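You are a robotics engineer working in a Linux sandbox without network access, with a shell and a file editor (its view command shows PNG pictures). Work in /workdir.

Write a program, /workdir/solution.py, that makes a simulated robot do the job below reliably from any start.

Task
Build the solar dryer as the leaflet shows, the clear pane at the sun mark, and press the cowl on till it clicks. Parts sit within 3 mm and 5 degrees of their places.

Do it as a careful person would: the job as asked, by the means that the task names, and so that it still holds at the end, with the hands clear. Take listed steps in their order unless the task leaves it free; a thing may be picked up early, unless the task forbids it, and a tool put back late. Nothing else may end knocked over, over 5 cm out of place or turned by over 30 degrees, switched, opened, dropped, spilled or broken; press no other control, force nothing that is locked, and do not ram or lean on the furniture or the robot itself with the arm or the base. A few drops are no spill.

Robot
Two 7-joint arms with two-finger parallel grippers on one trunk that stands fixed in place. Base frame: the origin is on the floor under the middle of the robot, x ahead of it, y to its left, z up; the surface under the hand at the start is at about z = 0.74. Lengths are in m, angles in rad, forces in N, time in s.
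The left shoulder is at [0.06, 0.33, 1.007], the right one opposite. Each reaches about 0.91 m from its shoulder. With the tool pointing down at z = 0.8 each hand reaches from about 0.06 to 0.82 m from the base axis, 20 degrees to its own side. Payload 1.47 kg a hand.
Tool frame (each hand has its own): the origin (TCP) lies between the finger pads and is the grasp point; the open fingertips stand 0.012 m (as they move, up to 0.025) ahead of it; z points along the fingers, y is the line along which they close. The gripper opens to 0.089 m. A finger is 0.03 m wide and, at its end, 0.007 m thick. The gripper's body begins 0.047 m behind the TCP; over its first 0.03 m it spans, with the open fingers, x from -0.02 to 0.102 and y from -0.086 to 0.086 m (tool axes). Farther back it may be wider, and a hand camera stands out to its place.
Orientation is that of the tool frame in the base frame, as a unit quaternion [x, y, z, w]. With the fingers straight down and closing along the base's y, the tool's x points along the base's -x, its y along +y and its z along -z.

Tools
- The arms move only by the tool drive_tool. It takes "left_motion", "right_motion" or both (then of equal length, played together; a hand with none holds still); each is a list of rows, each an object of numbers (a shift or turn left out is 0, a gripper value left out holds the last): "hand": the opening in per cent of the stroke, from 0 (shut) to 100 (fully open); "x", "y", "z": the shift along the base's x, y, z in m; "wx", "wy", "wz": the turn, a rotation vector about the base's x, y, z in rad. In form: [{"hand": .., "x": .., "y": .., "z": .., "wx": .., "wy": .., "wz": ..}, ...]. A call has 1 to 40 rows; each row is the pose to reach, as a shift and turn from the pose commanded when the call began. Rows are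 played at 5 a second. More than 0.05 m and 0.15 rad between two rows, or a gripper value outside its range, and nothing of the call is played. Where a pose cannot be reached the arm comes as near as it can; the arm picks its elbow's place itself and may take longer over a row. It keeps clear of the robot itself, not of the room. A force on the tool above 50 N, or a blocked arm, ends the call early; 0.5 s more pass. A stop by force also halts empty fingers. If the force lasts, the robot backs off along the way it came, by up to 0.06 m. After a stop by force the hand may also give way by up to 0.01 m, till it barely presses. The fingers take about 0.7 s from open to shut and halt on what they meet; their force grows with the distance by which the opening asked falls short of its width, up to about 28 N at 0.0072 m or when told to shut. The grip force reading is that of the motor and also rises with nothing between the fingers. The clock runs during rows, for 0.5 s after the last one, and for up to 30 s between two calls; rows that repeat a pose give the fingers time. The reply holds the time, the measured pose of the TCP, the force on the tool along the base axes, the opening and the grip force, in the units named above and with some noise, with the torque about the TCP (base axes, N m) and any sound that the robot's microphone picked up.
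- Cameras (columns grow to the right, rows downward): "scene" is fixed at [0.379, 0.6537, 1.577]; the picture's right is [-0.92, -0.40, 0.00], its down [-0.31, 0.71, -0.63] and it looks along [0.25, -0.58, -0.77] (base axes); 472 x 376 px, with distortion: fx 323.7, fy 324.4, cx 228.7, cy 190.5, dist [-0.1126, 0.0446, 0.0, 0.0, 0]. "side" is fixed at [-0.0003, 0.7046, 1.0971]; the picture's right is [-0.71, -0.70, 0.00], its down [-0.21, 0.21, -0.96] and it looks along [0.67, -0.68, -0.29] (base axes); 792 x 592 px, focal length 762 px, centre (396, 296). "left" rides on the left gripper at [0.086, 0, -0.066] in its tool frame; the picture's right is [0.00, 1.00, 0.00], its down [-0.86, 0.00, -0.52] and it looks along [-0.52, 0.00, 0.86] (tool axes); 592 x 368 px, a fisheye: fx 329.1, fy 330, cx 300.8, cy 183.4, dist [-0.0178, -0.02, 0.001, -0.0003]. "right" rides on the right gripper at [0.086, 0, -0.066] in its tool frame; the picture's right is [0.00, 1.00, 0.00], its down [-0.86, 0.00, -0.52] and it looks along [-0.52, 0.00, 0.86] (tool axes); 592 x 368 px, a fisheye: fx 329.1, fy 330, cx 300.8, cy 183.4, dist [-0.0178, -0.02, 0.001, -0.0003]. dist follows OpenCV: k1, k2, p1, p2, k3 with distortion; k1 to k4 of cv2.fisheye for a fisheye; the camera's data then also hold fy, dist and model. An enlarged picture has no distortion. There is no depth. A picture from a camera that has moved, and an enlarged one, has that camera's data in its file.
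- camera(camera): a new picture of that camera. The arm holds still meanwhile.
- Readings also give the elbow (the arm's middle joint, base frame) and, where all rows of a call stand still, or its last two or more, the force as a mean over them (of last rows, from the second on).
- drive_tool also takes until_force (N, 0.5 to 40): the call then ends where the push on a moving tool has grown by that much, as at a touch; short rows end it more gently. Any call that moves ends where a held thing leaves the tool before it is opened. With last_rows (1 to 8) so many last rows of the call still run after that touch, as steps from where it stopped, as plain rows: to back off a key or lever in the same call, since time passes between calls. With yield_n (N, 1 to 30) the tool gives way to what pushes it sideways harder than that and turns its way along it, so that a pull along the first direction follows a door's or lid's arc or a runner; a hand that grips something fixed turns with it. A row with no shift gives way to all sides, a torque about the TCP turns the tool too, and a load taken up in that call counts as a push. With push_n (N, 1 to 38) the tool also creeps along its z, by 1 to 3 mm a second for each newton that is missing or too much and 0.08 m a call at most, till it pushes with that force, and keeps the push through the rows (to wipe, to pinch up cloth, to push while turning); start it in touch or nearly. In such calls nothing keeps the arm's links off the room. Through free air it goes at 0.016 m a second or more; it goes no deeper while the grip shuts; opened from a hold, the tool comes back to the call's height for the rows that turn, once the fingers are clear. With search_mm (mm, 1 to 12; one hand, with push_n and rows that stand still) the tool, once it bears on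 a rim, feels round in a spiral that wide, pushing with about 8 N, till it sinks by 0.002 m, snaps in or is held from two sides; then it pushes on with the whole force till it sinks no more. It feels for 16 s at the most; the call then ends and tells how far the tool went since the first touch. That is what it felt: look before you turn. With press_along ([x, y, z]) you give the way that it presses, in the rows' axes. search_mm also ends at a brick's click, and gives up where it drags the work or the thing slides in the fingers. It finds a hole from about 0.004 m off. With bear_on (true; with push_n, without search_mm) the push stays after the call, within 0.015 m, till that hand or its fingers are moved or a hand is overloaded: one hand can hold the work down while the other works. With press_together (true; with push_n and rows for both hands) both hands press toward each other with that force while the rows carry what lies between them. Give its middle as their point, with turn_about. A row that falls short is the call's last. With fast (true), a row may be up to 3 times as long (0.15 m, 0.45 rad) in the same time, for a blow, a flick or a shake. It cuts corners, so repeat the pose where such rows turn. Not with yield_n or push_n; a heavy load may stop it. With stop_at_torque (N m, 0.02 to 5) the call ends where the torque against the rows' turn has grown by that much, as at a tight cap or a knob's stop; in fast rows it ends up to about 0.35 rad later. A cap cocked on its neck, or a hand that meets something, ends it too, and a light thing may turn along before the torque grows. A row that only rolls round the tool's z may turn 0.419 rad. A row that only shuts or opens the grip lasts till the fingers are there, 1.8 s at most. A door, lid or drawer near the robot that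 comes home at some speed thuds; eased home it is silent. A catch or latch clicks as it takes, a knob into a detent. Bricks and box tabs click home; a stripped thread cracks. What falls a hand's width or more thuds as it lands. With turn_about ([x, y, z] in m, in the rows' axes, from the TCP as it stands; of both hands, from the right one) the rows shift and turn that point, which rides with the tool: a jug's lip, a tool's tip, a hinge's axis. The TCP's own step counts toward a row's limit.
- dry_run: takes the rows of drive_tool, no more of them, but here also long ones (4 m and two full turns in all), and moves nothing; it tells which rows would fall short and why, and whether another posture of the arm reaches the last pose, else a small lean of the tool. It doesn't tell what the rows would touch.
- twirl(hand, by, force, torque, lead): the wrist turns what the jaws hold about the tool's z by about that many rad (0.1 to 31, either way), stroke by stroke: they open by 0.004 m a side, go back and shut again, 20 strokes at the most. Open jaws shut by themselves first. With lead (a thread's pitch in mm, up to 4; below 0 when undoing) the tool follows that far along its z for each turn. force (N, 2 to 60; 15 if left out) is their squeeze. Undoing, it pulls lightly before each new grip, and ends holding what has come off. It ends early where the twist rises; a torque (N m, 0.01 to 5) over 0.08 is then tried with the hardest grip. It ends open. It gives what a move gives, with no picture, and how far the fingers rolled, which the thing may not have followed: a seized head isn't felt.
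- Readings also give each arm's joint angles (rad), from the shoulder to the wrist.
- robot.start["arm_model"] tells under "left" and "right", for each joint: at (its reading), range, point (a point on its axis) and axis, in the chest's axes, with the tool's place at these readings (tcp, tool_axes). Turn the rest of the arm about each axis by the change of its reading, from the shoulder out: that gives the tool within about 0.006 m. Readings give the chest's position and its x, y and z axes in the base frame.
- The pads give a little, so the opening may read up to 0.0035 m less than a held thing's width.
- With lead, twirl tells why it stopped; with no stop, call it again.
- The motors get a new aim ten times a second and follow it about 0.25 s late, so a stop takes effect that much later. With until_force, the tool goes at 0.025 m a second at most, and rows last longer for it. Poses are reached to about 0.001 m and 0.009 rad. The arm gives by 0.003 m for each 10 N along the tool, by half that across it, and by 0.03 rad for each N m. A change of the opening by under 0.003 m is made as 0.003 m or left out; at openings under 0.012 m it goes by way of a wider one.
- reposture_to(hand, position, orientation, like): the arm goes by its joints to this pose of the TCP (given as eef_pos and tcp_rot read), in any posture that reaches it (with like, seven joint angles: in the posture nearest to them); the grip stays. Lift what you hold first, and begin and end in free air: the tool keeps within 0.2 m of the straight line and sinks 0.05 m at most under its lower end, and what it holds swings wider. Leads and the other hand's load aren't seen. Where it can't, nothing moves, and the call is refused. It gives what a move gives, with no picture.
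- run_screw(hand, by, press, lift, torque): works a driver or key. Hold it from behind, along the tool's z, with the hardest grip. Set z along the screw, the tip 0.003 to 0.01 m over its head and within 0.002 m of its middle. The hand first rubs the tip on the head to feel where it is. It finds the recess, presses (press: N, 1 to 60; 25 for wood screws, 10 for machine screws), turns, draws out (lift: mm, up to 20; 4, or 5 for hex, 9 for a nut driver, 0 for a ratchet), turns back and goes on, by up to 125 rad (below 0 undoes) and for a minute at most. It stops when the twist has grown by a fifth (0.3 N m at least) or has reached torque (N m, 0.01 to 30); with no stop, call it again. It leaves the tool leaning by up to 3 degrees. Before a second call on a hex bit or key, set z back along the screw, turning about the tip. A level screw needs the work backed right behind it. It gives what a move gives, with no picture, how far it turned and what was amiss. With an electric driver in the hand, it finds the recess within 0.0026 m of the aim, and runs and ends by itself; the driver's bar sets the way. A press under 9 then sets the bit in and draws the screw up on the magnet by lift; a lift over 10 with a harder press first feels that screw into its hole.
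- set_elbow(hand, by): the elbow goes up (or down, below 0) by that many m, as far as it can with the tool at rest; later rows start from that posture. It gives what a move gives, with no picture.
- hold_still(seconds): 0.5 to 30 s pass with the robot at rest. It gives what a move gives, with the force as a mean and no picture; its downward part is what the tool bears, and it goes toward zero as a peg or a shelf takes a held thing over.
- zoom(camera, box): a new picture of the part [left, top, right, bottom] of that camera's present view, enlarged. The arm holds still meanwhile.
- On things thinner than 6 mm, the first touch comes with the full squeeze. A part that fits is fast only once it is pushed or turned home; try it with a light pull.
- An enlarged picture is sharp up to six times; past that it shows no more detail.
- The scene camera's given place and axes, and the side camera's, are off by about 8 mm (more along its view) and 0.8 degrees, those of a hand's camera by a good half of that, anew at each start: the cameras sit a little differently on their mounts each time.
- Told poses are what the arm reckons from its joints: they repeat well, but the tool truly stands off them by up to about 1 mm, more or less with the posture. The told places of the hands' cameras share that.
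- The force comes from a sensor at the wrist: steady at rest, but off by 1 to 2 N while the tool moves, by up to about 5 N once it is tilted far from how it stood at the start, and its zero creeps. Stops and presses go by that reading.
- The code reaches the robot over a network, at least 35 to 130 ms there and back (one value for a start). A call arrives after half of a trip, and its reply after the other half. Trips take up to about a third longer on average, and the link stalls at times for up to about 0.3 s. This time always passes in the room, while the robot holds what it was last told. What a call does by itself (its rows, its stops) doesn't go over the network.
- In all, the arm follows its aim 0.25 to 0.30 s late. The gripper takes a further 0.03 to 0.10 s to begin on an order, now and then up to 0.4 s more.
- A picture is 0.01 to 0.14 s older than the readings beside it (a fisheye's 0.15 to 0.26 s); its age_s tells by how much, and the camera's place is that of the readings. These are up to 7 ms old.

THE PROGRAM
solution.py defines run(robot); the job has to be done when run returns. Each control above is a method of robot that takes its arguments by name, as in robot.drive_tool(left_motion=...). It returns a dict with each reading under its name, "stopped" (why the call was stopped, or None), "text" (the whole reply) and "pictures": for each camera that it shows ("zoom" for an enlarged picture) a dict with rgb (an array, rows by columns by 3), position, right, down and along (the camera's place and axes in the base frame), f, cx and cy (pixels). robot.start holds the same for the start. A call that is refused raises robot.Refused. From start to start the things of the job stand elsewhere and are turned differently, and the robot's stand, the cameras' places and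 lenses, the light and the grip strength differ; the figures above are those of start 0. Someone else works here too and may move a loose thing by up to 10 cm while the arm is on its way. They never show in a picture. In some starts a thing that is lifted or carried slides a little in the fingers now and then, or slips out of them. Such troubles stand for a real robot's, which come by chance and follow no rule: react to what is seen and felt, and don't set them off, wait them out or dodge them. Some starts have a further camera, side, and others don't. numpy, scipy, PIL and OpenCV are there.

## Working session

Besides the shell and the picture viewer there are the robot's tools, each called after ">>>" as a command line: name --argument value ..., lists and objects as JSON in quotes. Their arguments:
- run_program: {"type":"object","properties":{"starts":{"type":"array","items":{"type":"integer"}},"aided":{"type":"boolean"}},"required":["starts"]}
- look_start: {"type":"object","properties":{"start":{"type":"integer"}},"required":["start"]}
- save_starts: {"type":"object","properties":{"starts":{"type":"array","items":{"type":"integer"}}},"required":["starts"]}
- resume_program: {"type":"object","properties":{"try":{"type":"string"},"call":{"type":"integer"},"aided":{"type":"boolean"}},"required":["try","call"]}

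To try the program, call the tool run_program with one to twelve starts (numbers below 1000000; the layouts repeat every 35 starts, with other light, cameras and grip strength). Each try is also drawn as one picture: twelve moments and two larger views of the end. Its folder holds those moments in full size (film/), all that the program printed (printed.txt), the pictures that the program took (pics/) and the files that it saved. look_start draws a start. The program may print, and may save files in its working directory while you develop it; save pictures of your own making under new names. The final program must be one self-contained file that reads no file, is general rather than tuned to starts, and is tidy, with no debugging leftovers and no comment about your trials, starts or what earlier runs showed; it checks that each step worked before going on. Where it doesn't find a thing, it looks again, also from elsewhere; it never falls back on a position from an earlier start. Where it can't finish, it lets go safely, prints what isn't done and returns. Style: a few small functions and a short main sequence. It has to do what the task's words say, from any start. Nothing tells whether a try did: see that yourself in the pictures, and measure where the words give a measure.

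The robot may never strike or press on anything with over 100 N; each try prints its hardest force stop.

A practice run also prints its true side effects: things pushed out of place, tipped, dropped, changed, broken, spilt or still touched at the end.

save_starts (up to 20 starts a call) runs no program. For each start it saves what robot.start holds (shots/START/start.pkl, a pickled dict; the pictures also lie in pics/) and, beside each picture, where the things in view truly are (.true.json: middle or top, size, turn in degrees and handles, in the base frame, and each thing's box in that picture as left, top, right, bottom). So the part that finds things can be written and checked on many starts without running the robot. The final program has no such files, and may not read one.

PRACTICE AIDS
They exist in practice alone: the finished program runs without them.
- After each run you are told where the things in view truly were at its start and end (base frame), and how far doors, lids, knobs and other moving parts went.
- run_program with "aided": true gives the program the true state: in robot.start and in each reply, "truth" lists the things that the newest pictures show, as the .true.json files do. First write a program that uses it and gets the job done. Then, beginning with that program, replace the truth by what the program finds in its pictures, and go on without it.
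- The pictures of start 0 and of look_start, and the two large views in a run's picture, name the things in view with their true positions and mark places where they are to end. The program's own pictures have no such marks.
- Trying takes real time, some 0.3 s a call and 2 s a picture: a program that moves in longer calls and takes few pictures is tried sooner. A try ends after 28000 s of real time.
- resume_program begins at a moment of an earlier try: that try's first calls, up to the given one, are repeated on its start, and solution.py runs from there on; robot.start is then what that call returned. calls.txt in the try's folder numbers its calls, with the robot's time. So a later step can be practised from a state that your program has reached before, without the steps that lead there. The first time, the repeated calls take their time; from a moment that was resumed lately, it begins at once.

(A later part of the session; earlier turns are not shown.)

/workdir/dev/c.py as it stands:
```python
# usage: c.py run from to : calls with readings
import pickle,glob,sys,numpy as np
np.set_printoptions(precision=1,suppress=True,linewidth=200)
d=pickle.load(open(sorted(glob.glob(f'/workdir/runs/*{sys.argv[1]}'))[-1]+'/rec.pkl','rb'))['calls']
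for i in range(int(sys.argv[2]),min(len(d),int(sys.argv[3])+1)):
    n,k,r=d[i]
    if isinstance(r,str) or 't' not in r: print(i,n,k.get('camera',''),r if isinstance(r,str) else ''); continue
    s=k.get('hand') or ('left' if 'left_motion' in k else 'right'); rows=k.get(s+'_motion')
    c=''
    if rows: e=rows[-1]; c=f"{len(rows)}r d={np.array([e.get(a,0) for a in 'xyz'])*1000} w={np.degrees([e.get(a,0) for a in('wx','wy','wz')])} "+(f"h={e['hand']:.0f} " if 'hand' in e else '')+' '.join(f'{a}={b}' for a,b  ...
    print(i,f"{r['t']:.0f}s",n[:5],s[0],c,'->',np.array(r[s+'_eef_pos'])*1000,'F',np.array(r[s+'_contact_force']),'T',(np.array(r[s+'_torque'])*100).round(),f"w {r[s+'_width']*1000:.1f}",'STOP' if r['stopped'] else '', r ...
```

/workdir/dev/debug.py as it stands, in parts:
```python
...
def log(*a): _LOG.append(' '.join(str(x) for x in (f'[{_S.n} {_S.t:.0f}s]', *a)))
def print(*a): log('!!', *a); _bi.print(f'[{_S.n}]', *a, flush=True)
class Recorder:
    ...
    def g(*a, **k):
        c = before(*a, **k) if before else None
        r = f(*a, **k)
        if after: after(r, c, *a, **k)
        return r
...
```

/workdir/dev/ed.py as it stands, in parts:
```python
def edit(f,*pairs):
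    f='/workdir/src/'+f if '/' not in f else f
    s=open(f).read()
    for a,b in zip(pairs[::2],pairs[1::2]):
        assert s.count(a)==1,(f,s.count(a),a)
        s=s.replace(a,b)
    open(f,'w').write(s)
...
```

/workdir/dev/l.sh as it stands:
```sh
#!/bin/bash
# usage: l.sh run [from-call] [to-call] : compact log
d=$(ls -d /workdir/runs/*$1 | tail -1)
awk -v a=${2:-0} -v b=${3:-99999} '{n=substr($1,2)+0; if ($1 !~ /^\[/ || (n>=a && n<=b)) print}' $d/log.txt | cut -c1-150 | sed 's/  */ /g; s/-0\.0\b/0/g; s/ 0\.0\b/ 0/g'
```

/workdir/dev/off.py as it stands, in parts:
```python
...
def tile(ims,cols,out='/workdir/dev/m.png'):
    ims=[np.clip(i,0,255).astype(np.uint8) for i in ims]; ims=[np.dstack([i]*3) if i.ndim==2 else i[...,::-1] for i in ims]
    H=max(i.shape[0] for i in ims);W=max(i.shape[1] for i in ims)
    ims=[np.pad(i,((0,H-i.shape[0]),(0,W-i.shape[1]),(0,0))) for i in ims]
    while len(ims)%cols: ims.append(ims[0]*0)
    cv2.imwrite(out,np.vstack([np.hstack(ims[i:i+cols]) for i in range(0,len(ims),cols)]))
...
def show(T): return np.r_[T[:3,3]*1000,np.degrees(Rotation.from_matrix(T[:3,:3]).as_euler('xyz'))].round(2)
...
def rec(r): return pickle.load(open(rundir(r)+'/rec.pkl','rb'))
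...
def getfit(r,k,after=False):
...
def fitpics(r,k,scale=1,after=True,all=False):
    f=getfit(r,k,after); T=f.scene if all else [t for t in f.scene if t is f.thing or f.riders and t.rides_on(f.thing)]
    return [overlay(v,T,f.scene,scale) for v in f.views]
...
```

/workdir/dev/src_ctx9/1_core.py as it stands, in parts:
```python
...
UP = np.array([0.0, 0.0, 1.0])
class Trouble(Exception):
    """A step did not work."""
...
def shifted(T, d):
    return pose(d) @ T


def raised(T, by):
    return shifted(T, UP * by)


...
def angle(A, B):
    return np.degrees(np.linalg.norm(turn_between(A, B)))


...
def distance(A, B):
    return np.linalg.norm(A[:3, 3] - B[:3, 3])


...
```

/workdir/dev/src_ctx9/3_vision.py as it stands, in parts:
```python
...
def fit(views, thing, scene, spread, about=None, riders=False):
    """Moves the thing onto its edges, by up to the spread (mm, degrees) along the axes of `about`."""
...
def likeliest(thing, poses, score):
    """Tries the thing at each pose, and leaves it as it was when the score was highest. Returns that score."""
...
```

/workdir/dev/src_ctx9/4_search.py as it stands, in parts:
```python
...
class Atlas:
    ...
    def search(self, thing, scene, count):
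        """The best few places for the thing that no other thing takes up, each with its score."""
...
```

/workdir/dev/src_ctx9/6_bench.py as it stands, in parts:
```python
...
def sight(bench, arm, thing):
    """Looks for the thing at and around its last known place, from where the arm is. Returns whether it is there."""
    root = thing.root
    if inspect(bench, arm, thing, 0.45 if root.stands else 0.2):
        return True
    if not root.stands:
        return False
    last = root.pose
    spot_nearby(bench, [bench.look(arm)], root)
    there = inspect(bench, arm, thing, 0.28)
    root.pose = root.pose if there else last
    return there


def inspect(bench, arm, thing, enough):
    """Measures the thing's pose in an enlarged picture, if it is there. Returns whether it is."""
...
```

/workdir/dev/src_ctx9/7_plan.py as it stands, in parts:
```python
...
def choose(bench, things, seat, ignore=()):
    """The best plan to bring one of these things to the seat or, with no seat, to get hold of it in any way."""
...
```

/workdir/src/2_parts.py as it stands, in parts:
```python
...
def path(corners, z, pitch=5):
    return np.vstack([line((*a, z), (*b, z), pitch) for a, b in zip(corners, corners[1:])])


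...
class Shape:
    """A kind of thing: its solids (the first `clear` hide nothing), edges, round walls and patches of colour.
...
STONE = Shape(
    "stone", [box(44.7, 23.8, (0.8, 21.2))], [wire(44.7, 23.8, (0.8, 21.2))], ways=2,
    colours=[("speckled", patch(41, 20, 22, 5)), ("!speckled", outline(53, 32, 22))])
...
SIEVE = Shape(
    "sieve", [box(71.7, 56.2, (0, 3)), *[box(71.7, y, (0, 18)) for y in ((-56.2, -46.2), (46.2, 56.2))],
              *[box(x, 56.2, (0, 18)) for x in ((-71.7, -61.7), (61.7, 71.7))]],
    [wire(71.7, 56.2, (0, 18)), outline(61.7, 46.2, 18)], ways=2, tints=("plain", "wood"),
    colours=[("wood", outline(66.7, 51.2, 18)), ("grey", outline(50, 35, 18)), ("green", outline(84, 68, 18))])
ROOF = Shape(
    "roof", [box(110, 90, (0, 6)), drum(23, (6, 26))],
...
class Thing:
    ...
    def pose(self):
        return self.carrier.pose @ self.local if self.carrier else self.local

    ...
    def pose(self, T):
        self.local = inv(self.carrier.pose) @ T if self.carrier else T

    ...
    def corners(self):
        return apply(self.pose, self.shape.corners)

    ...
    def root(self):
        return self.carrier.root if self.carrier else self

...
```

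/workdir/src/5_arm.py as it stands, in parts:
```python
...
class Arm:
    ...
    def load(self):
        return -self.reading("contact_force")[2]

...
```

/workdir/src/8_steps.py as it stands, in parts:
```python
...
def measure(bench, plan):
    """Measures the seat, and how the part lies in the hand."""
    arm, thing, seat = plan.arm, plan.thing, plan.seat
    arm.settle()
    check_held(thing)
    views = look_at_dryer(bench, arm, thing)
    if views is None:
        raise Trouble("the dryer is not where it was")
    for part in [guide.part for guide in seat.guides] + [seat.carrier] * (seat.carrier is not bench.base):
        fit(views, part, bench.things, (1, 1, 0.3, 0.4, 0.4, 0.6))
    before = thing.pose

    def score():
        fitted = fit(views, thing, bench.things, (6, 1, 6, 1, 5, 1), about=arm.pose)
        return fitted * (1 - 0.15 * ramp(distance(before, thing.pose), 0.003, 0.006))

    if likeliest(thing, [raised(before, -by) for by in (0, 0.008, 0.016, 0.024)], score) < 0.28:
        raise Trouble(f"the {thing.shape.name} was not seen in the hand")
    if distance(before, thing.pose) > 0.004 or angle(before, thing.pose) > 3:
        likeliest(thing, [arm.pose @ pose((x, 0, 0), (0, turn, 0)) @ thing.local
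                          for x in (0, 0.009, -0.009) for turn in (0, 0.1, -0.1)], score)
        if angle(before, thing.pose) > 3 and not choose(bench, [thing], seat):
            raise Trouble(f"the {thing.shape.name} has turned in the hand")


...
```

```bash
cd /workdir && dev/l.sh 030_start87 575 680 | cut -c1-130
```

```text
[575 1008s] lookout 19 428.9 0.8 1077.1 180.0 29.0 180.0
[579 1013s] fit#333 base + rl 0.42 d= -1.5 -1.5 0 0 0 -0.1
[579 1013s] fit#334 base + r 0.69 d= 1.8 1.7 -0.3 0 0.1 0.4
[579 1013s] fit#335 base + l 0.72 d= -2.2 -1.4 -0.7 -0.1 0.1 -0.1
[579 1013s] fit#336 post rl 0.70 d= -0.1 -0.2 0 0 0 -0.1
[579 1013s] fit#337 post rl 0.61 d= -0.1 0.1 0 0 0 0
[579 1013s] fit#338.. best black panel 0.79 d= -3.0 0.7 -1.0 0.2 0 0.1
[586 1029s] IN black panel True rel goal 1.0 -0.3 0.8 0.1 0 -0.2 F [-0.5 0.1 1.1] calls 7
[591 1034s] fit#342 base + rl 0.36 d= -1.3 0 0 0 0 0
[591 1034s] fit#343 base + r 0.67 d= 1.4 0 0 0 0 0
[591 1034s] fit#344 base + l 0.71 d= -2.1 -1.3 -1.2 0 0.1 -0.1
[591 1034s] fit#345 black panel rl 0.60 d= 0 0.2 -0.5 0 0 0.1
[591 1034s] fit#346 black panel rl 0.59 d= 0 -0.2 0.3 0.1 0 -0.1
[591 1034s] SEATED black panel True -0.3 -0.3 0.3 0.1 0 -0.2
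[592 1039s] MOUNT lower sieve
[592 1039s] plan upper sieve right cost 0.33 pick [515. 285. 775.] hd 28 tilt 26 put [514. -7. 885.] hd 90
[592 1039s] plan upper sieve left cost 0.25 pick [ 452. -197. 771.] hd -98 tilt 0 put [514. 0. 881.] hd -90
[592 1039s] plan lower sieve left cost 1.01 pick [ 452. -194. 773.] hd -98 tilt 10 put [514. 4. 839.] hd -90
[596 1053s] fit#347 sieve + l 0.78 d= 0.2 -0.3 0 0 0 -0.1
[596 1053s] plan lower sieve left cost 0.86 pick [ 453. -193. 773.] hd -98 tilt 10 put [514. 4. 839.] hd -90
[599 1061s] fit#348 sieve + l 0.78 d= 0.8 -0.1 0 0 0 0
[601 1067s] took, width 0.0099
[602 1068s] way [ 453 -193 988] [360 -54 988] [360 -54 844] [346 -34 844] [346 -34 844] [360 4 844]
[608 1076s] lookout 8 588.4 -173.8 957.1 -180.0 -67.0 120.0
[613 1082s] fit#349 base + lr 0.50 d= 1.8 0.5 0 0 0 -0.1
[613 1082s] fit#350 base + l 0.59 d= -2.6 -0.1 -0.4 0.1 -0.1 0
[613 1082s] fit#351 base + r 0.63 d= 1.7 0 -0.3 -0.2 0.3 0.1
[613 1082s] fit#352 post lr 0.67 d= -0.1 -0.1 0 0 0 0
[613 1082s] fit#353 post lr 0.64 d= -0.1 0 0 0 0 -0.1
[613 1082s] fit#354 post lr 0.50 d= 0 0.1 0 0 0 0
[613 1082s] fit#355 post lr 0.55 d= -0.1 -0.1 0 0 0 0
[613 1082s] fit#356.. best sieve 0.52 d= -2.1 0.4 -0.5 -0.1 -0.9 -0.1
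[618 1092s] IN lower sieve False rel goal -0.2 153.9 4.3 -0.2 0.2 0.1 F [-0.2 -1.8 -1.1] calls 5
[622 1094s] fit#360 base + lr 0.46 d= 2.6 0.3 0 0 0 0.2
[622 1094s] fit#361 base + l 0.60 d= -2.6 -0.5 -0.5 0.1 -0.1 0
[622 1094s] fit#362 base + r 0.61 d= 1.5 0.2 -0.5 -0.2 0.3 0.1
[622 1094s] fit#363 post lr 0.70 d= -0.2 0 0 0 0 0
[622 1094s] fit#364 post lr 0.53 d= 0 0 0 0 0 0
[622 1094s] fit#365 post lr 0.56 d= 0 0 0 0.1 0 0
[622 1094s] fit#366 post lr 0.54 d= 0.2 0 0 0 0.1 0
[622 1094s] fit#367.. best sieve 0.54 d= 1.1 0.4 -0.4 -0.2 0.8 0
[637 1117s] IN lower sieve False rel goal -0.1 154.9 4.6 0 0.1 -0.2 F [-0.2 -1.7 -1.1] calls 15
[641 1119s] fit#371 base + lr 0.45 d= 2.7 0.2 0 0 0 -0.2
[641 1119s] fit#372 base + l 0.60 d= -2.5 0 -0.5 0 -0.1 0.1
[641 1119s] fit#373 base + r 0.61 d= 1.1 0 -0.7 0 0.3 0.1
[641 1119s] fit#374 post lr 0.69 d= -0.1 -0.1 0 0 0 0
[641 1119s] fit#375 post lr 0.59 d= 0 0 0 0 0.1 0
[641 1119s] fit#376 post lr 0.58 d= 0.1 0.1 0 0 0 0
[641 1119s] fit#377 post lr 0.57 d= 0 -0.1 0 0 0 0
[641 1119s] fit#378.. best sieve 0.52 d= -4.0 0.1 -0.2 0.2 0 0
[641 1119s] fit#382.. best sieve 0.52 d= 5.1 0 -0.1 0 0.4 0.1
[670 1167s] IN lower sieve False rel goal 0.2 153.7 5.0 -0.1 -0.2 0.1 F [ 0.2 -1.6 -0.9] calls 29
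[674 1168s] fit#391 base + lr 0.47 d= 2.5 0.2 0 0 0 0
[674 1168s] fit#392 base + l 0.59 d= -2.6 -0.1 -0.5 0.1 -0.1 0
[674 1168s] fit#393 base + r 0.62 d= 1.5 -0.1 -0.6 -0.1 0.2 0.1
[674 1168s] fit#394 post lr 0.72 d= -0.1 0 0 0 0 0
[674 1168s] fit#395 post lr 0.63 d= 0 0 0 0 0 -0.1
[674 1168s] fit#396 post lr 0.57 d= 0 0.1 0 0 0 0
[674 1168s] fit#397 post lr 0.60 d= 0 0 0 0 0 0
[674 1168s] fit#398.. best sieve 0.52 d= -2.8 -0.1 -0.4 0 -0.6 -0.2
```

```bash
cd /workdir && python dev/c.py 030_start86 352 359 | cut -c1-170; python dev/c.py 030_start105 372 379 | cut -c1-170;  python dev/c.py 030_start87 613 619 | cut -c1-170; python dev/c.py 030_start87 1560 1561 >/dev/null; dev/l.sh 030_start87 1517 1600 | grep -v "fit#" | cut -c1-130 | head -20
```

```text
352 617s drive l 1r d=[ 0.1 -1.   0. ] w=[ 0.   0.  -0.4] h=31  -> [504.5 455.4 980.8] F [ 0.1 -0.4  0.4] T [6. 0. 1.] w 27.7  
353 619s drive l 7r d=[   0.     0.  -146.5] w=[0. 0. 0.]  -> [504.7 455.5 833.1] F [ 0.1 -0.5  0.6] T [8. 0. 1.] w 27.7  
354 zoom left 
355 622s drive l 13r d=[  1.2   1.3 -60. ] w=[0.  0.  0.1] until_force=7 -> [505.7 456.4 773.4] F [ 0.1 -0.5  0.5] T [ 8. -1.  1.] w 27.7  
356 624s drive l 5r d=[0. 0. 0.] w=[0. 0. 0.] h=0  -> [506.3 457.6 773.3] F [ 0.2 -0.6  0.5] T [10.  1.  1.] w 0.0  
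357 626s drive l 3r d=[0. 0. 0.] w=[0. 0. 0.] h=31  -> [506.3 457.6 773.3] F [ 0.2 -0.6  0.4] T [10.  2.  1.] w 28.1  
358 628s drive l 5r d=[-0. -0. 40.] w=[0. 0. 0.]  -> [505.8 457.  813.4] F [ 0.2 -0.6  0.6] T [9. 1. 1.] w 28.1  
359 629s drive l 2r d=[ 0.  0. 70.] w=[0. 0. 0.]  -> [505.8 457.  883.2] F [ 0.1 -0.5  0.6] T [6. 0. 2.] w 28.1  
372 651s drive l 1r d=[-0.5 -1.5  0. ] w=[-0.   0.  -0.1] h=31  -> [ 398.6 -317.6  950.5] F [-0.2 -0.2 -0.2] T [ 3. -3.  1.] w 27.5  
373 653s drive l 6r d=[   0.     0.  -117.2] w=[0. 0. 0.]  -> [ 398.6 -317.5  833.1] F [ 0.  -0.3 -0.1] T [ 5. -1.  1.] w 27.5  
374 zoom left 
375 656s drive l 13r d=[  0.4   0.5 -60. ] w=[-0.  0.  0.] until_force=7 -> [ 398.8 -316.7  773.5] F [ 0.  -0.4  0.1] T [7. 0. 1.] w 27.5  
376 658s drive l 5r d=[0. 0. 0.] w=[0. 0. 0.] h=0  -> [ 398.8 -316.7  773.7] F [ 0.2 -0.5  0.2] T [8. 3. 1.] w 0.0  
377 660s drive l 3r d=[0. 0. 0.] w=[0. 0. 0.] h=31  -> [ 398.8 -316.7  773.7] F [ 0.1 -0.4  0.2] T [7. 1. 2.] w 28.0  
378 662s drive l 5r d=[ 0.  0. 40.] w=[0. 0. 0.]  -> [ 399.1 -317.1  813.4] F [-0.1 -0.3 -0.1] T [ 5. -2.  1.] w 28.0  
379 663s drive l 2r d=[ 0.  0. 70.] w=[0. 0. 0.]  -> [ 399.  -316.9  883.5] F [ 0.1 -0.5  0. ] T [10.  1.  1.] w 28.0  
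613 zoom right 
614 1086s drive l 2r d=[ 0.9  4.6 -0.5] w=[-1.1 -0.1 -0.2] until_force=6 -> [360.8   8.4 843.8] F [-0.2 -1.8 -1. ] T [28. -5. -2.] w 9.9  
615 1086s drive l 1r d=[-0.4  0.1 -0.4] w=[0. 0. 0.] until_force=6 -> [359.8   9.1 843.6] F [-0.3 -1.9 -0.9] T [29. -6. -1.] w 9.9  
616 1087s drive l 1r d=[ 0.4 -0.5 -0.3] w=[0. 0. 0.] until_force=6 -> [360.2   8.3 843.3] F [-0.2 -1.8 -1. ] T [27. -5. -2.] w 9.9  
617 1091s drive l 19r d=[36.1 -0.1  0.1] w=[0. 0. 0.] until_force=4 -> [385.7   8.2 842.8] F [-1.1 -1.9 -0.7] T [27. -5. -9.] w 9.9 STOP 
618 1092s drive l 2r d=[-25.2   0.2  -0. ] w=[0. 0. 0.]  -> [360.5   8.5 842.8] F [-0.2 -1.8 -1.1] T [27. -4. -2.] w 9.9  
619 1093s drive l 1r d=[-0.3 -0.3  0.6] w=[-0.   0.   0.1]  -> [360.5   8.2 844. ] F [ 0.1 -1.8 -1.2] T [27. -1. -3.] w 9.9  
[1517 2413s] !! Trying again: the lower sieve did not go in.
[1519 2418s] plan place left cost 0.03 pick [362. -4. 843.] hd -89 tilt 10 put [550. 583. 773.] hd 86
[1519 2418s] way [361 -4 861] [371 17 861] [371 17 987] [449 190 987] [449 190 861] [566 448 861] [576 469 861] [576 469 861] [565
[1540 2450s] MOUNT lower sieve
[1540 2450s] plan None left cost 0.18 pick [552. 598. 773.] hd 87 tilt 10 put [552. 598. 773.] hd 87
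[1540 2450s] plan lower sieve left cost 1.21 pick [449. 596. 773.] hd -93 tilt 10 put [514. -1. 838.] hd -89
[1543 2459s] plan lower sieve left cost 1.07 pick [450. 595. 773.] hd -94 tilt 10 put [514. -1. 838.] hd -89
[1548 2470s] took, width 0.0099
[1549 2471s] way [450 597 835] [520 534 835] [585 476 835] [585 476 835] [468 225 835] [448 183 835] [448 183 987] [360 -5 987]
[1558 2487s] lookout 9 459.1 -170.2 994.1 -180.0 29.0 -100.0
[1567 2501s] IN lower sieve False rel goal 0.1 153.9 5.0 0 0.2 -0.1 F [-0.5 -2.1 -1. ] calls 5
[1588 2528s] IN lower sieve False rel goal 0.8 154.2 4.0 0.1 0.1 -0.2 F [-0.4 -2. -1.1] calls 17
```

```bash
cd /workdir && python - <<'EOF'
import pickle,numpy as np
d=pickle.load(open('runs/030_start87/rec.pkl','rb'))['calls']
prev=None;n=0
for i in list(range(613,752))+list(range(1560,1680)):
    nm,k,r=d[i]
    if nm=='drive_tool' and 'left_motion' in k and k.get('until_force')==4 and abs(k['left_motion'][-1].get('x',0)-.036)<.002:
        T={t['name']+str(j):t for j,t in enumerate(r.get('truth') or [])}
        s=[t for t in T.values() if 'sieve' in t['name'] and t['centre'][2]>.79]
        P=[t for t in T.values() if 'post' in t['name'] and t['centre'][0]<.55]
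        dT=np.array(r['left_torque'])-d[i-1][2]['left_torque']; dF=np.array(r['left_contact_force'])-d[i-1][2]['left_contact_force']
        print(i,(np.array(r['left_eef_pos'])*1000).round(1),dF.round(1),(dT*100).round(),bool(r['stopped']),[(t['centre'],t['yaw'],t['tilt']) for t in s],[(t['centre'][1],t['tilt']) for t in P])
EOF
```

```text
617 [385.7   8.2 842.8] [-0.9 -0.1  0.3] [ 0.  0. -7.] True [([0.436, -0.039, 0.819], -91.0, 1)] [(-0.083, 4), (0.087, 0)]
627 [386.3   6.1 843.7] [-1.4 -0.6  0.3] [  0.   5. -18.] True [([0.437, -0.041, 0.819], -91.0, 0)] [(-0.084, 5), (0.087, 0)]
630 [386.2   6.9 844.2] [-1.3 -0.2  0.1] [ -3.   0. -13.] True [([0.437, -0.041, 0.819], -91.0, 0)] [(-0.084, 4), (0.087, 0)]
636 [386.3   6.6 844. ] [-1.1 -0.1 -0.5] [ -6.   5. -13.] True [([0.437, -0.041, 0.819], -91.0, 0)] [(-0.084, 4), (0.086, 0)]
643 [386.4   5.  844.4] [-1.3 -0.5 -0.2] [ -1.   4. -14.] True [([0.437, -0.042, 0.819], -91.0, 1)] [(-0.084, 4), (0.087, 0)]
648 [386.4   5.  844. ] [-1.6 -0.6  0.6] [ -1.  -3. -15.] True [([0.437, -0.042, 0.819], -91.0, 1)] [(-0.084, 4), (0.086, 0)]
654 [385.9   5.1 845.1] [-0.7  0.  -0.3] [ 0.  3. -4.] True [([0.436, -0.042, 0.819], -91.0, 1)] [(-0.084, 4), (0.086, 0)]
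660 [385.9   4.2 844.4] [-1.6  0.3  0.1] [ -3.   3. -11.] True [([0.436, -0.043, 0.818], -90.0, 1)] [(-0.084, 4), (0.086, 0)]
663 [386.    6.5 844.6] [-0.8 -0.1 -0.1] [ 1.  3. -6.] True [([0.436, -0.041, 0.818], -91.0, 1)] [(-0.083, 4), (0.086, 0)]
666 [386.1   3.4 844.7] [-1.7  0.1 -0.1] [  1.   6. -12.] True [([0.437, -0.044, 0.819], -91.0, 1)] [(-0.084, 4), (0.086, 0)]
669 [386.7   5.4 844.3] [-1.5 -0.3  0.5] [ -4.   2. -15.] True [([0.437, -0.042, 0.818], -91.0, 1)] [(-0.084, 4), (0.086, 0)]
676 [386.    7.5 844.8] [-0.9  0.1  0.2] [-3.  1. -8.] True [([0.436, -0.04, 0.819], -90.0, 1)] [(-0.084, 4), (0.086, 0)]
682 [385.9   9.  844.5] [-1.5 -0.4 -0.1] [ -1.   4. -15.] True [([0.437, -0.038, 0.819], -90.0, 0)] [(-0.084, 5), (0.086, 0)]
686 [385.9   7.5 844.6] [-1.5  0.1  0.3] [-3. -1. -8.] True [([0.437, -0.04, 0.82], -90.0, 0)] [(-0.085, 4), (0.086, 0)]
689 [386.3   6.7 845.1] [-0.8  0.  -0.1] [ 2.  4. -6.] True [([0.437, -0.041, 0.82], -91.0, 1)] [(-0.084, 4), (0.086, 0)]
695 [385.6   9.5 844.6] [-1.   0.3  0.3] [-3. -3. -4.] True [([0.436, -0.038, 0.819], -90.0, 1)] [(-0.084, 4), (0.086, 0)]
701 [385.9   7.  844.1] [-1.2 -0.6 -0.3] [ -1.   4. -14.] True [([0.437, -0.04, 0.819], -90.0, 0)] [(-0.084, 4), (0.086, 0)]
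705 [385.5   8.6 844.2] [-1.1  0.1  0.2] [ 0. -4. -3.] True [([0.436, -0.039, 0.819], -91.0, 0)] [(-0.084, 4), (0.086, 0)]
711 [385.7   9.2 844.1] [-1.1  0.1  0.5] [ 0. -2. -6.] True [([0.436, -0.038, 0.819], -90.0, 1)] [(-0.084, 4), (0.086, 0)]
714 [386.    5.3 844.7] [-1.3 -0.3 -0.1] [ -1.   3. -11.] True [([0.437, -0.042, 0.819], -90.0, 1)] [(-0.084, 4), (0.086, 0)]
720 [386.2   9.6 844.7] [-1.1  0.   0.2] [-1. -1. -7.] True [([0.437, -0.038, 0.819], -90.0, 1)] [(-0.084, 4), (0.086, 0)]
724 [385.9   7.  844.8] [-1.2  0.2  0. ] [-2. -4. -4.] True [([0.436, -0.04, 0.819], -91.0, 0)] [(-0.084, 4), (0.086, 0)]
730 [385.    6.9 844.7] [-0.5  0.3 -0.3] [-1.  5. -4.] True [([0.435, -0.041, 0.819], -90.0, 1)] [(-0.084, 3), (0.086, 0)]
736 [386.2  10.4 844.5] [-0.9  0.1 -0.2] [-3.  0. -6.] True [([0.437, -0.037, 0.819], -91.0, 1)] [(-0.084, 4), (0.086, 0)]
740 [385.8   5.9 844.9] [-0.8 -0.3  0. ] [ 2.  3. -8.] True [([0.436, -0.041, 0.82], -90.0, 0)] [(-0.084, 4), (0.086, 0)]
743 [386.   10.  844.4] [-0.9  0.1  0.2] [ 0.  1. -5.] True [([0.436, -0.037, 0.819], -90.0, 0)] [(-0.084, 4), (0.086, 0)]
749 [386.3   7.9 845.1] [-1.3  0.   0.4] [ 4. -1. -7.] True [([0.437, -0.04, 0.82], -91.0, 1)] [(-0.084, 4), (0.086, 0)]
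1566 [386.7  -3.  843.8] [-1.1 -0.2  0. ] [ -2.   5. -12.] True [([0.438, -0.016, 0.82], -89.0, 0)] [(-0.089, 4), (0.081, 0)]
1575 [386.7  -3.2 842.9] [-1.7 -0.4  0.5] [ -1.  -1. -14.] True [([0.438, -0.016, 0.819], -89.0, 0)] [(-0.089, 4), (0.081, 0)]
1581 [387.1  -2.4 843.5] [-1.2 -0.4  0.5] [ -3.   7. -17.] True [([0.438, -0.016, 0.819], -89.0, 0)] [(-0.089, 5), (0.081, 0)]
1587 [387.   -2.7 843.2] [-1.8  0.1  0.6] [ -7.   0. -14.] True [([0.438, -0.016, 0.818], -89.0, 0)] [(-0.089, 4), (0.081, 0)]
1596 [386.8  -3.3 844.1] [-1.3 -0.5  0. ] [  1.   3. -13.] True [([0.438, -0.016, 0.82], -89.0, 0)] [(-0.089, 4), (0.081, 0)]
1601 [386.9  -2.  843.5] [-1.2  0.1  0.3] [-2.  1. -7.] True [([0.438, -0.015, 0.819], -90.0, 0)] [(-0.089, 4), (0.081, 0)]
1607 [387.2  -2.8 844.2] [-1.2 -0.1  0. ] [ -4.   8. -14.] True [([0.438, -0.016, 0.82], -89.0, 0)] [(-0.089, 4), (0.081, 0)]
1613 [387.2  -3.6 843.3] [-1.8 -0.6 -0.3] [ -1.   0. -15.] True [([0.438, -0.017, 0.819], -89.0, 0)] [(-0.089, 4), (0.081, 0)]
1616 [387.1  -1.1 844.4] [-1.6  0.   0. ] [-3.  0. -9.] True [([0.438, -0.014, 0.82], -89.0, 0)] [(-0.089, 4), (0.081, 0)]
1622 [387.1  -4.6 843.4] [-1.5 -0.7 -0.4] [ 6. -2. -8.] True [([0.438, -0.018, 0.819], -89.0, 0)] [(-0.09, 4), (0.081, 0)]
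1628 [387.   -2.2 843.5] [-0.8  0.  -0.2] [ 3. 12. -8.] True [([0.438, -0.015, 0.819], -89.0, 0)] [(-0.089, 4), (0.081, 0)]
1636 [398.1   6.8 844.3] [ 0.   0.  -0.1] [0. 1. 1.] False [([0.449, -0.006, 0.82], -89.0, 0)] [(-0.089, 0), (0.081, 0)]
```

```bash
cd /workdir && dev/l.sh 030_start87 750 1560 | grep "sieve" | grep -v "IN lower\|best sieve\|plan" | cut -c1-110 | head -24; python - <<'EOF'
import re,glob,collections,numpy as np
A=collections.defaultdict(list);B=collections.defaultdict(list)
for f in sorted(glob.glob('runs/02[4-7]_*/log.txt')+glob.glob('runs/030_*/log.txt')):
    if '030_start87' in f: continue
    for l in open(f):
        m=re.search(r'fit#\d+ ([a-z ]+) \+ [lr] (0\.\d+) d',l)
        if m and m[1]!='base': A[m[1]].append(float(m[2]))
        m=re.search(r'best ([a-z ]+) (0\.\d+) d= (\S+) (\S+) (\S+)',l)
        if m and max(abs(float(m[k])) for k in(3,4,5))<5 : B[m[1]].append(float(m[2]))
for D in(A,B):
    for k,v in D.items(): print(k,len(v),np.percentile(v,[2,10,25,50,90]).round(2))
    print()
EOF
```

```text
[751 1281s] !! Trying again: the lower sieve did not go in.
[770 1312s] MOUNT lower sieve
[772 1319s] fit#404 sieve + l 0.50 d= 0.4 -2.7 0 0 0 0.2
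[775 1326s] fit#405 sieve + l 0.56 d= 2.1 0.1 0 0 0 0
[939 1556s] !! Trying again: the lower sieve did not go in.
[960 1591s] MOUNT lower sieve
[962 1598s] fit#461 sieve + l 0.47 d= 0.9 2.2 0 0 0 -2.4
[965 1603s] fit#462 sieve + l 0.39 d= 0.2 0.3 0 0 0 -0.2
[1129 1838s] !! Trying again: the lower sieve did not go in.
[1151 1874s] MOUNT lower sieve
[1153 1881s] fit#509 sieve + l 0.49 d= 1.1 0.6 0 0 0 -0.3
[1156 1886s] fit#510 sieve + l 0.61 d= -0.7 -0.2 0 0 0 0.1
[1321 2123s] !! Trying again: the lower sieve did not go in.
[1342 2160s] MOUNT lower sieve
[1345 2168s] fit#566 sieve + l 0.60 d= 1.0 -1.9 0 0 0 -0.3
[1348 2174s] fit#567 sieve + l 0.60 d= -1.3 -0.1 0 0 0 -0.1
[1517 2413s] !! Trying again: the lower sieve did not go in.
[1540 2450s] MOUNT lower sieve
[1543 2459s] fit#614 sieve + l 0.63 d= -0.7 -0.2 0 0 0 -0.5
[1546 2464s] fit#615 sieve + l 0.63 d= 1.3 -0.1 0 0 0 -0.1
stone 27 [0.35 0.38 0.44 0.5  0.58]
stand 389 [0.13 0.48 0.66 0.73 0.8 ]
rack 306 [0.42 0.48 0.53 0.58 0.69]
sieve 232 [0.55 0.64 0.69 0.77 0.86]
roof 134 [0.36 0.44 0.51 0.6  0.78]
pipe 68 [0.64 0.72 0.76 0.81 0.86]
cowl 70 [0.04 0.69 0.7  0.74 0.79]
thermometer 200 [0.13 0.36 0.54 0.69 0.84]
runner wall 10 [0.05 0.11 0.15 0.26 0.72]
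black panel 4 [0.66 0.67 0.68 0.68 0.74]
post 32 [0.21 0.26 0.41 0.68 0.85]
clear pane 4 [0.49 0.51 0.55 0.64 0.75]

stone 43 [0.38 0.49 0.52 0.58 0.63]
post 160 [0.48 0.57 0.62 0.69 0.78]
runner wall 122 [0.43 0.5  0.54 0.59 0.69]
black panel 42 [0.49 0.63 0.72 0.78 0.83]
sieve 85 [0.44 0.66 0.74 0.8  0.86]
clear pane 52 [0.03 0.06 0.3  0.53 0.66]
roof 34 [0.4  0.47 0.52 0.57 0.67]
pipe 37 [0.48 0.51 0.58 0.61 0.68]
cowl 33 [0.57 0.59 0.61 0.65 0.71]
thermometer 69 [0.3  0.48 0.62 0.7  0.77]
```

```bash
cd /workdir && cat > dev/t29.py <<'EOF'
exec(open('/workdir/dev/off.py').read())
import re
for r in sys.argv[1:]:
    F=rec(r)['fits']; seen=set(); out=[]
    for k,f in enumerate(F):
        if tuple(f['spread'])!=(6,1,6,1,5,1) or f['n'] in seen: continue
        if '87' in r and (f['n'] not in (613,1562,1563) ): continue
        seen.add(f['n']); g=getfit(r,k); t=g.thing; before=t.pose; A=g.about
        way=np.cross(UP,A[:3,1]); way/=np.linalg.norm(way)
        def sc(): return fit(g.views,t,g.scene,(6,1,6,1,5,1),about=A)
        s0=sc(); T0=t.pose; t0=time.time()
        reach=min(.06,np.ptp(t.corners@way)/2)
        s=likeliest(t,[shifted(before,way*d) for d in np.arange(-.06,.061,.01) if .005<abs(d)<reach+.005],sc)
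        out.append(f'{t.shape.name[:4]} {s0:.2f}/{s:.2f}'+(f'({distance(T0,t.pose)*1000:.0f})'+'!!'*int(s>s0 and distance(T0,t.pose)>.002) if s>.8*s0 else ''))
    print(r,*out,flush=True)
EOF
(python dev/t29.py 030_start87 027_start50 027_start70 027_start71 > /tmp/a.txt 2>&1 & sleep 3; python dev/t29.py 027_start75 027_start77 027_start79 027_start80 > /tmp/b.txt 2>&1; wait); cat /tmp/a.txt /tmp/b.txt
```

```text
030_start87 siev 0.52/0.87(41)!! siev 0.64/0.84(10)!!
027_start50 ston 0.68/0.42 post 0.73/0.73(0) post 0.63/0.64(0) post 0.82/0.83(0) post 0.75/0.75(0) runn 0.67/0.58(3) runn 0.74/0.74(0) blac 0.78/0.59 siev 0.78/0.64(10) siev 0.87/0.65 clea 0.47/0.51(61)!! roof 0.51/0.49(2) pipe 0.62/0.40 cowl 0.65/0.36 ther 0.75/0.74(0)
027_start70 ston 0.54/0.48(3) post 0.64/0.62(0) post 0.61/0.61(0) post 0.82/0.82(0) post 0.73/0.71(0) runn 0.59/0.54(3) runn 0.55/0.46(24) blac 0.82/0.60 siev 0.81/0.81(0) siev 0.80/0.65(10) clea 0.44/0.53(61)!! roof 0.65/0.64(0) pipe 0.69/0.39 cowl 0.73/0.73(0) ther 0.64/0.37
027_start71 ston 0.62/0.45 post 0.51/0.51(0) post 0.62/0.58(2) post 0.73/0.73(0) post 0.62/0.56(4) runn 0.61/0.61(0) runn 0.67/0.66(0) blac 0.82/0.83(0) siev 0.86/0.64 siev 0.81/0.63 clea 0.63/0.53(7) roof 0.61/0.58(0) pipe 0.51/0.45(1) cowl 0.57/0.57(0) ther 0.72/0.73(0)
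027_start75 ston 0.54/0.51(1) post 0.60/0.61(0) post 0.63/0.62(0) post 0.74/0.74(0) post 0.71/0.71(0) runn 0.65/0.67(1) runn 0.54/0.56(9)!! blac 0.77/0.58 siev 0.78/0.57 siev 0.77/0.57 clea 0.63/0.56(59) roof 0.55/0.54(0) pipe 0.58/0.43 cowl 0.70/0.42 ther 0.56/0.56(0)
027_start77 ston 0.53/0.37 post 0.62/0.61(0) post 0.72/0.73(0) post 0.79/0.79(0) post 0.78/0.78(0) runn 0.57/0.49(10) runn 0.58/0.56(0) blac 0.79/0.80(0) siev 0.78/0.74(0) siev 0.86/0.60 clea 0.41/0.51(6)!! roof 0.59/0.46 pipe 0.76/0.75(0) cowl 0.60/0.60(0) ther 0.80/0.80(0)
027_start79 ston 0.61/0.49 post 0.60/0.59(0) post 0.71/0.71(0) post 0.85/0.85(0) post 0.69/0.69(0) runn 0.65/0.65(0) runn 0.59/0.56(5) blac 0.83/0.82(0) siev 0.85/0.69(10) siev 0.86/0.63 clea 0.55/0.54(6) roof 0.64/0.63(0) pipe 0.65/0.45 cowl 0.65/0.45 ther 0.76/0.51
027_start80 ston 0.60/0.44 post 0.70/0.70(0) post 0.61/0.61(0) post 0.84/0.84(0) post 0.73/0.73(0) runn 0.67/0.68(0) runn 0.59/0.51(18) blac 0.79/0.54 siev 0.80/0.61 siev 0.83/0.62 clea 0.72/0.55 roof 0.66/0.65(0) pipe 0.67/0.66(0) cowl 0.66/0.65(0) ther 0.70/0.69(0)
```

```bash
cd /workdir && sleep 200; python - <<'EOF'
exec(open('/workdir/dev/off.py').read())
F=rec('030_start86')['fits']
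for k in range(205,216):
    f=F[k]; print(k,round(f['score'],2),show(f['result']), show(f['scene'][f['thing']][1])[3:])
ims=fitpics('030_start86',215,1); tile([cv2.resize(i,None,fx=.7,fy=.7,interpolation=cv2.INTER_AREA) for i in ims],3)
EOF
```

```text
205 0.57 [471.62 355.15 739.63  -2.12  -0.74 -31.19] [ -0.29   1.94 -32.03]
206 0.6 [ 471.7   355.62  757.69 -178.97    0.48  148.84] [179.84   0.26 149.85]
207 0.32 [472.95 356.14 746.58  -9.23   3.49 148.48] [-10.38   6.23 147.45]
208 0.46 [470.7  355.65 745.91  -4.25   6.39 -31.95] [-10.77   4.41 -32.  ]
209 0.45 [ 470.57  356.8   760.84 -178.03    7.41  149.72] [175.42   9.7  151.84]
210 0.58 [471.58 355.17 739.75   2.11   0.73 148.88] [  0.95   1.39 148.66]
211 0.61 [ 471.79  355.75  757.71 -178.35    0.43  148.91] [-178.97    0.48  148.84]
212 0.61 [471.83 355.75 757.67 178.2   -0.4  -31.11] [178.97  -0.48 -31.16]
213 0.33 [469.63 358.39 752.6   -0.63   0.9  149.04] [  1.03   0.48 148.84]
214 0.32 [469.48 358.44 753.21   0.44  -0.55 -30.98] [ -1.03  -0.48 -31.16]
215 0.61 [ 471.86  355.76  757.67 -178.03    0.38  148.89] [-178.35    0.43  148.91]
```

View /workdir/dev/m.png

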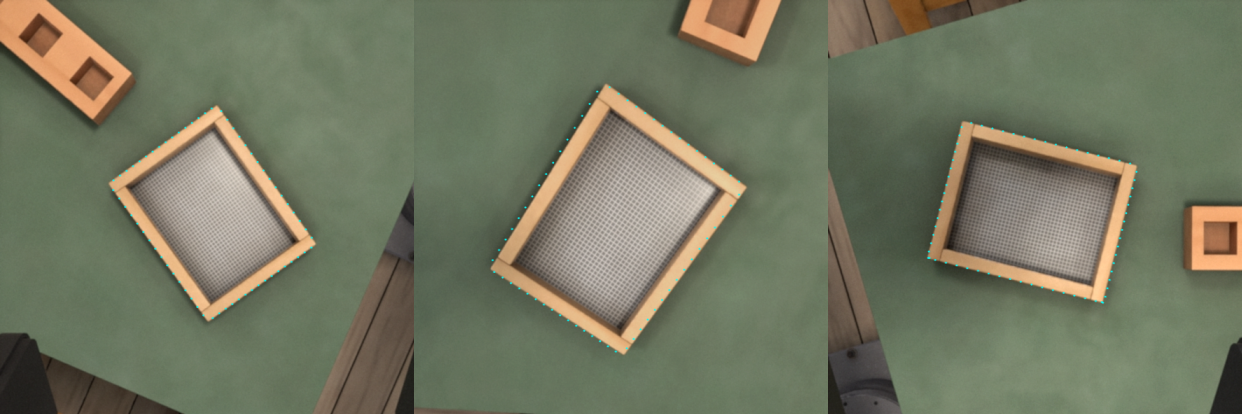

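```bash
cd /workdir && python - <<'EOF'
import sys; sys.path.insert(0,'dev'); from ed import *
edit('src/2_parts.py','ROOF = Shape(','SIEVE.middle = SIEVE.corners.mean(0)\nROOF = Shape(')
edit('src/6_bench.py','''    if inspect(bench, arm, thing, 0.45 if root.stands else 0.2):
''','''    if inspect(bench, arm, thing, 0.2 if not root.stands else 0.66 if root.shape is SIEVE else 0.45):
''')
edit('src/8_steps.py','''    if likeliest(thing, [raised(before, -by) for by in (0, 0.008, 0.016, 0.024)], score) < 0.28:
''','''    poses = [raised(before, -by) for by in (0, 0.008, 0.016, 0.024)]
    if thing.shape in (SIEVE, STONE):
        poses += [shifted(before, np.cross(UP, arm.pose[:3, 1]) * by) for by in np.linspace(-0.06, 0.06, 13)]
    if likeliest(thing, poses, score) < 0.28:
''','''        if angle(before, thing.pose) > 3 and not choose(bench, [thing], seat):
            raise Trouble(f"the {thing.shape.name} has turned in the hand")
''','''        if not choose(bench, [thing], seat):
            raise Trouble(f"the {thing.shape.name} has shifted in the hand")
''')
EOF
python - <<'EOF'
import cv2,numpy as np
ims=[cv2.imread(f'/workdir/runs/030_start{s}/film.png')[600:1000,70:570] for s in (82,83,89,105)]
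import glob
ims=[cv2.imread(sorted(glob.glob(f'/workdir/runs/030_start{s}/film/*.png'))[-1]) for s in (82,83,89,105)]
print([i.shape for i in ims])
ims=[cv2.resize(i,(600,480),interpolation=cv2.INTER_CUBIC) for i in ims]
cv2.imwrite('/workdir/dev/m.png',np.vstack([np.hstack(ims[:2]),np.hstack(ims[2:])]))
EOF
for s in 82 83 89 105; do dev/l.sh 030_start$s | grep "FOUND" | head -2 | cut -c1-140; done
```

```text
[(400, 640, 3), (400, 640, 3), (400, 640, 3), (400, 640, 3)]
[351 602s] FOUND black panel True [ 565. -232. 756.] lean 85 yaw 84 truth [ 565. -232. 756.] tilt 95 yaw 84.0
[375 652s] FOUND black panel True [ 565. -232. 756.] lean 85 yaw 84 truth [ 565. -232. 756.] tilt 95 yaw 84.0
[376 658s] FOUND black panel True [744. 341. 754.] lean 91 yaw 5 truth [744. 341. 754.] tilt 91 yaw 5.0
[400 711s] FOUND black panel True [745. 341. 754.] lean 91 yaw 5 truth [744. 341. 754.] tilt 91 yaw 5.0
[472 854s] FOUND clear pane True [746. 32. 743.] lean 92 yaw -171 truth [747. 33. 742.] tilt 90 yaw 9.0
[509 958s] FOUND clear pane True [746. 32. 744.] lean 92 yaw 9 truth [747. 33. 742.] tilt 90 yaw 9.0
[405 710s] FOUND sieve True [ 491. -266. 749.] lean 0 yaw 101 truth [ 490. -264. 749.] tilt 0 yaw -79.0
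[539 983s] FOUND clear pane False [ 0. 0. 68.] lean 0 yaw 0 truth [555. -32. 830.] tilt 0 yaw -90.0
```

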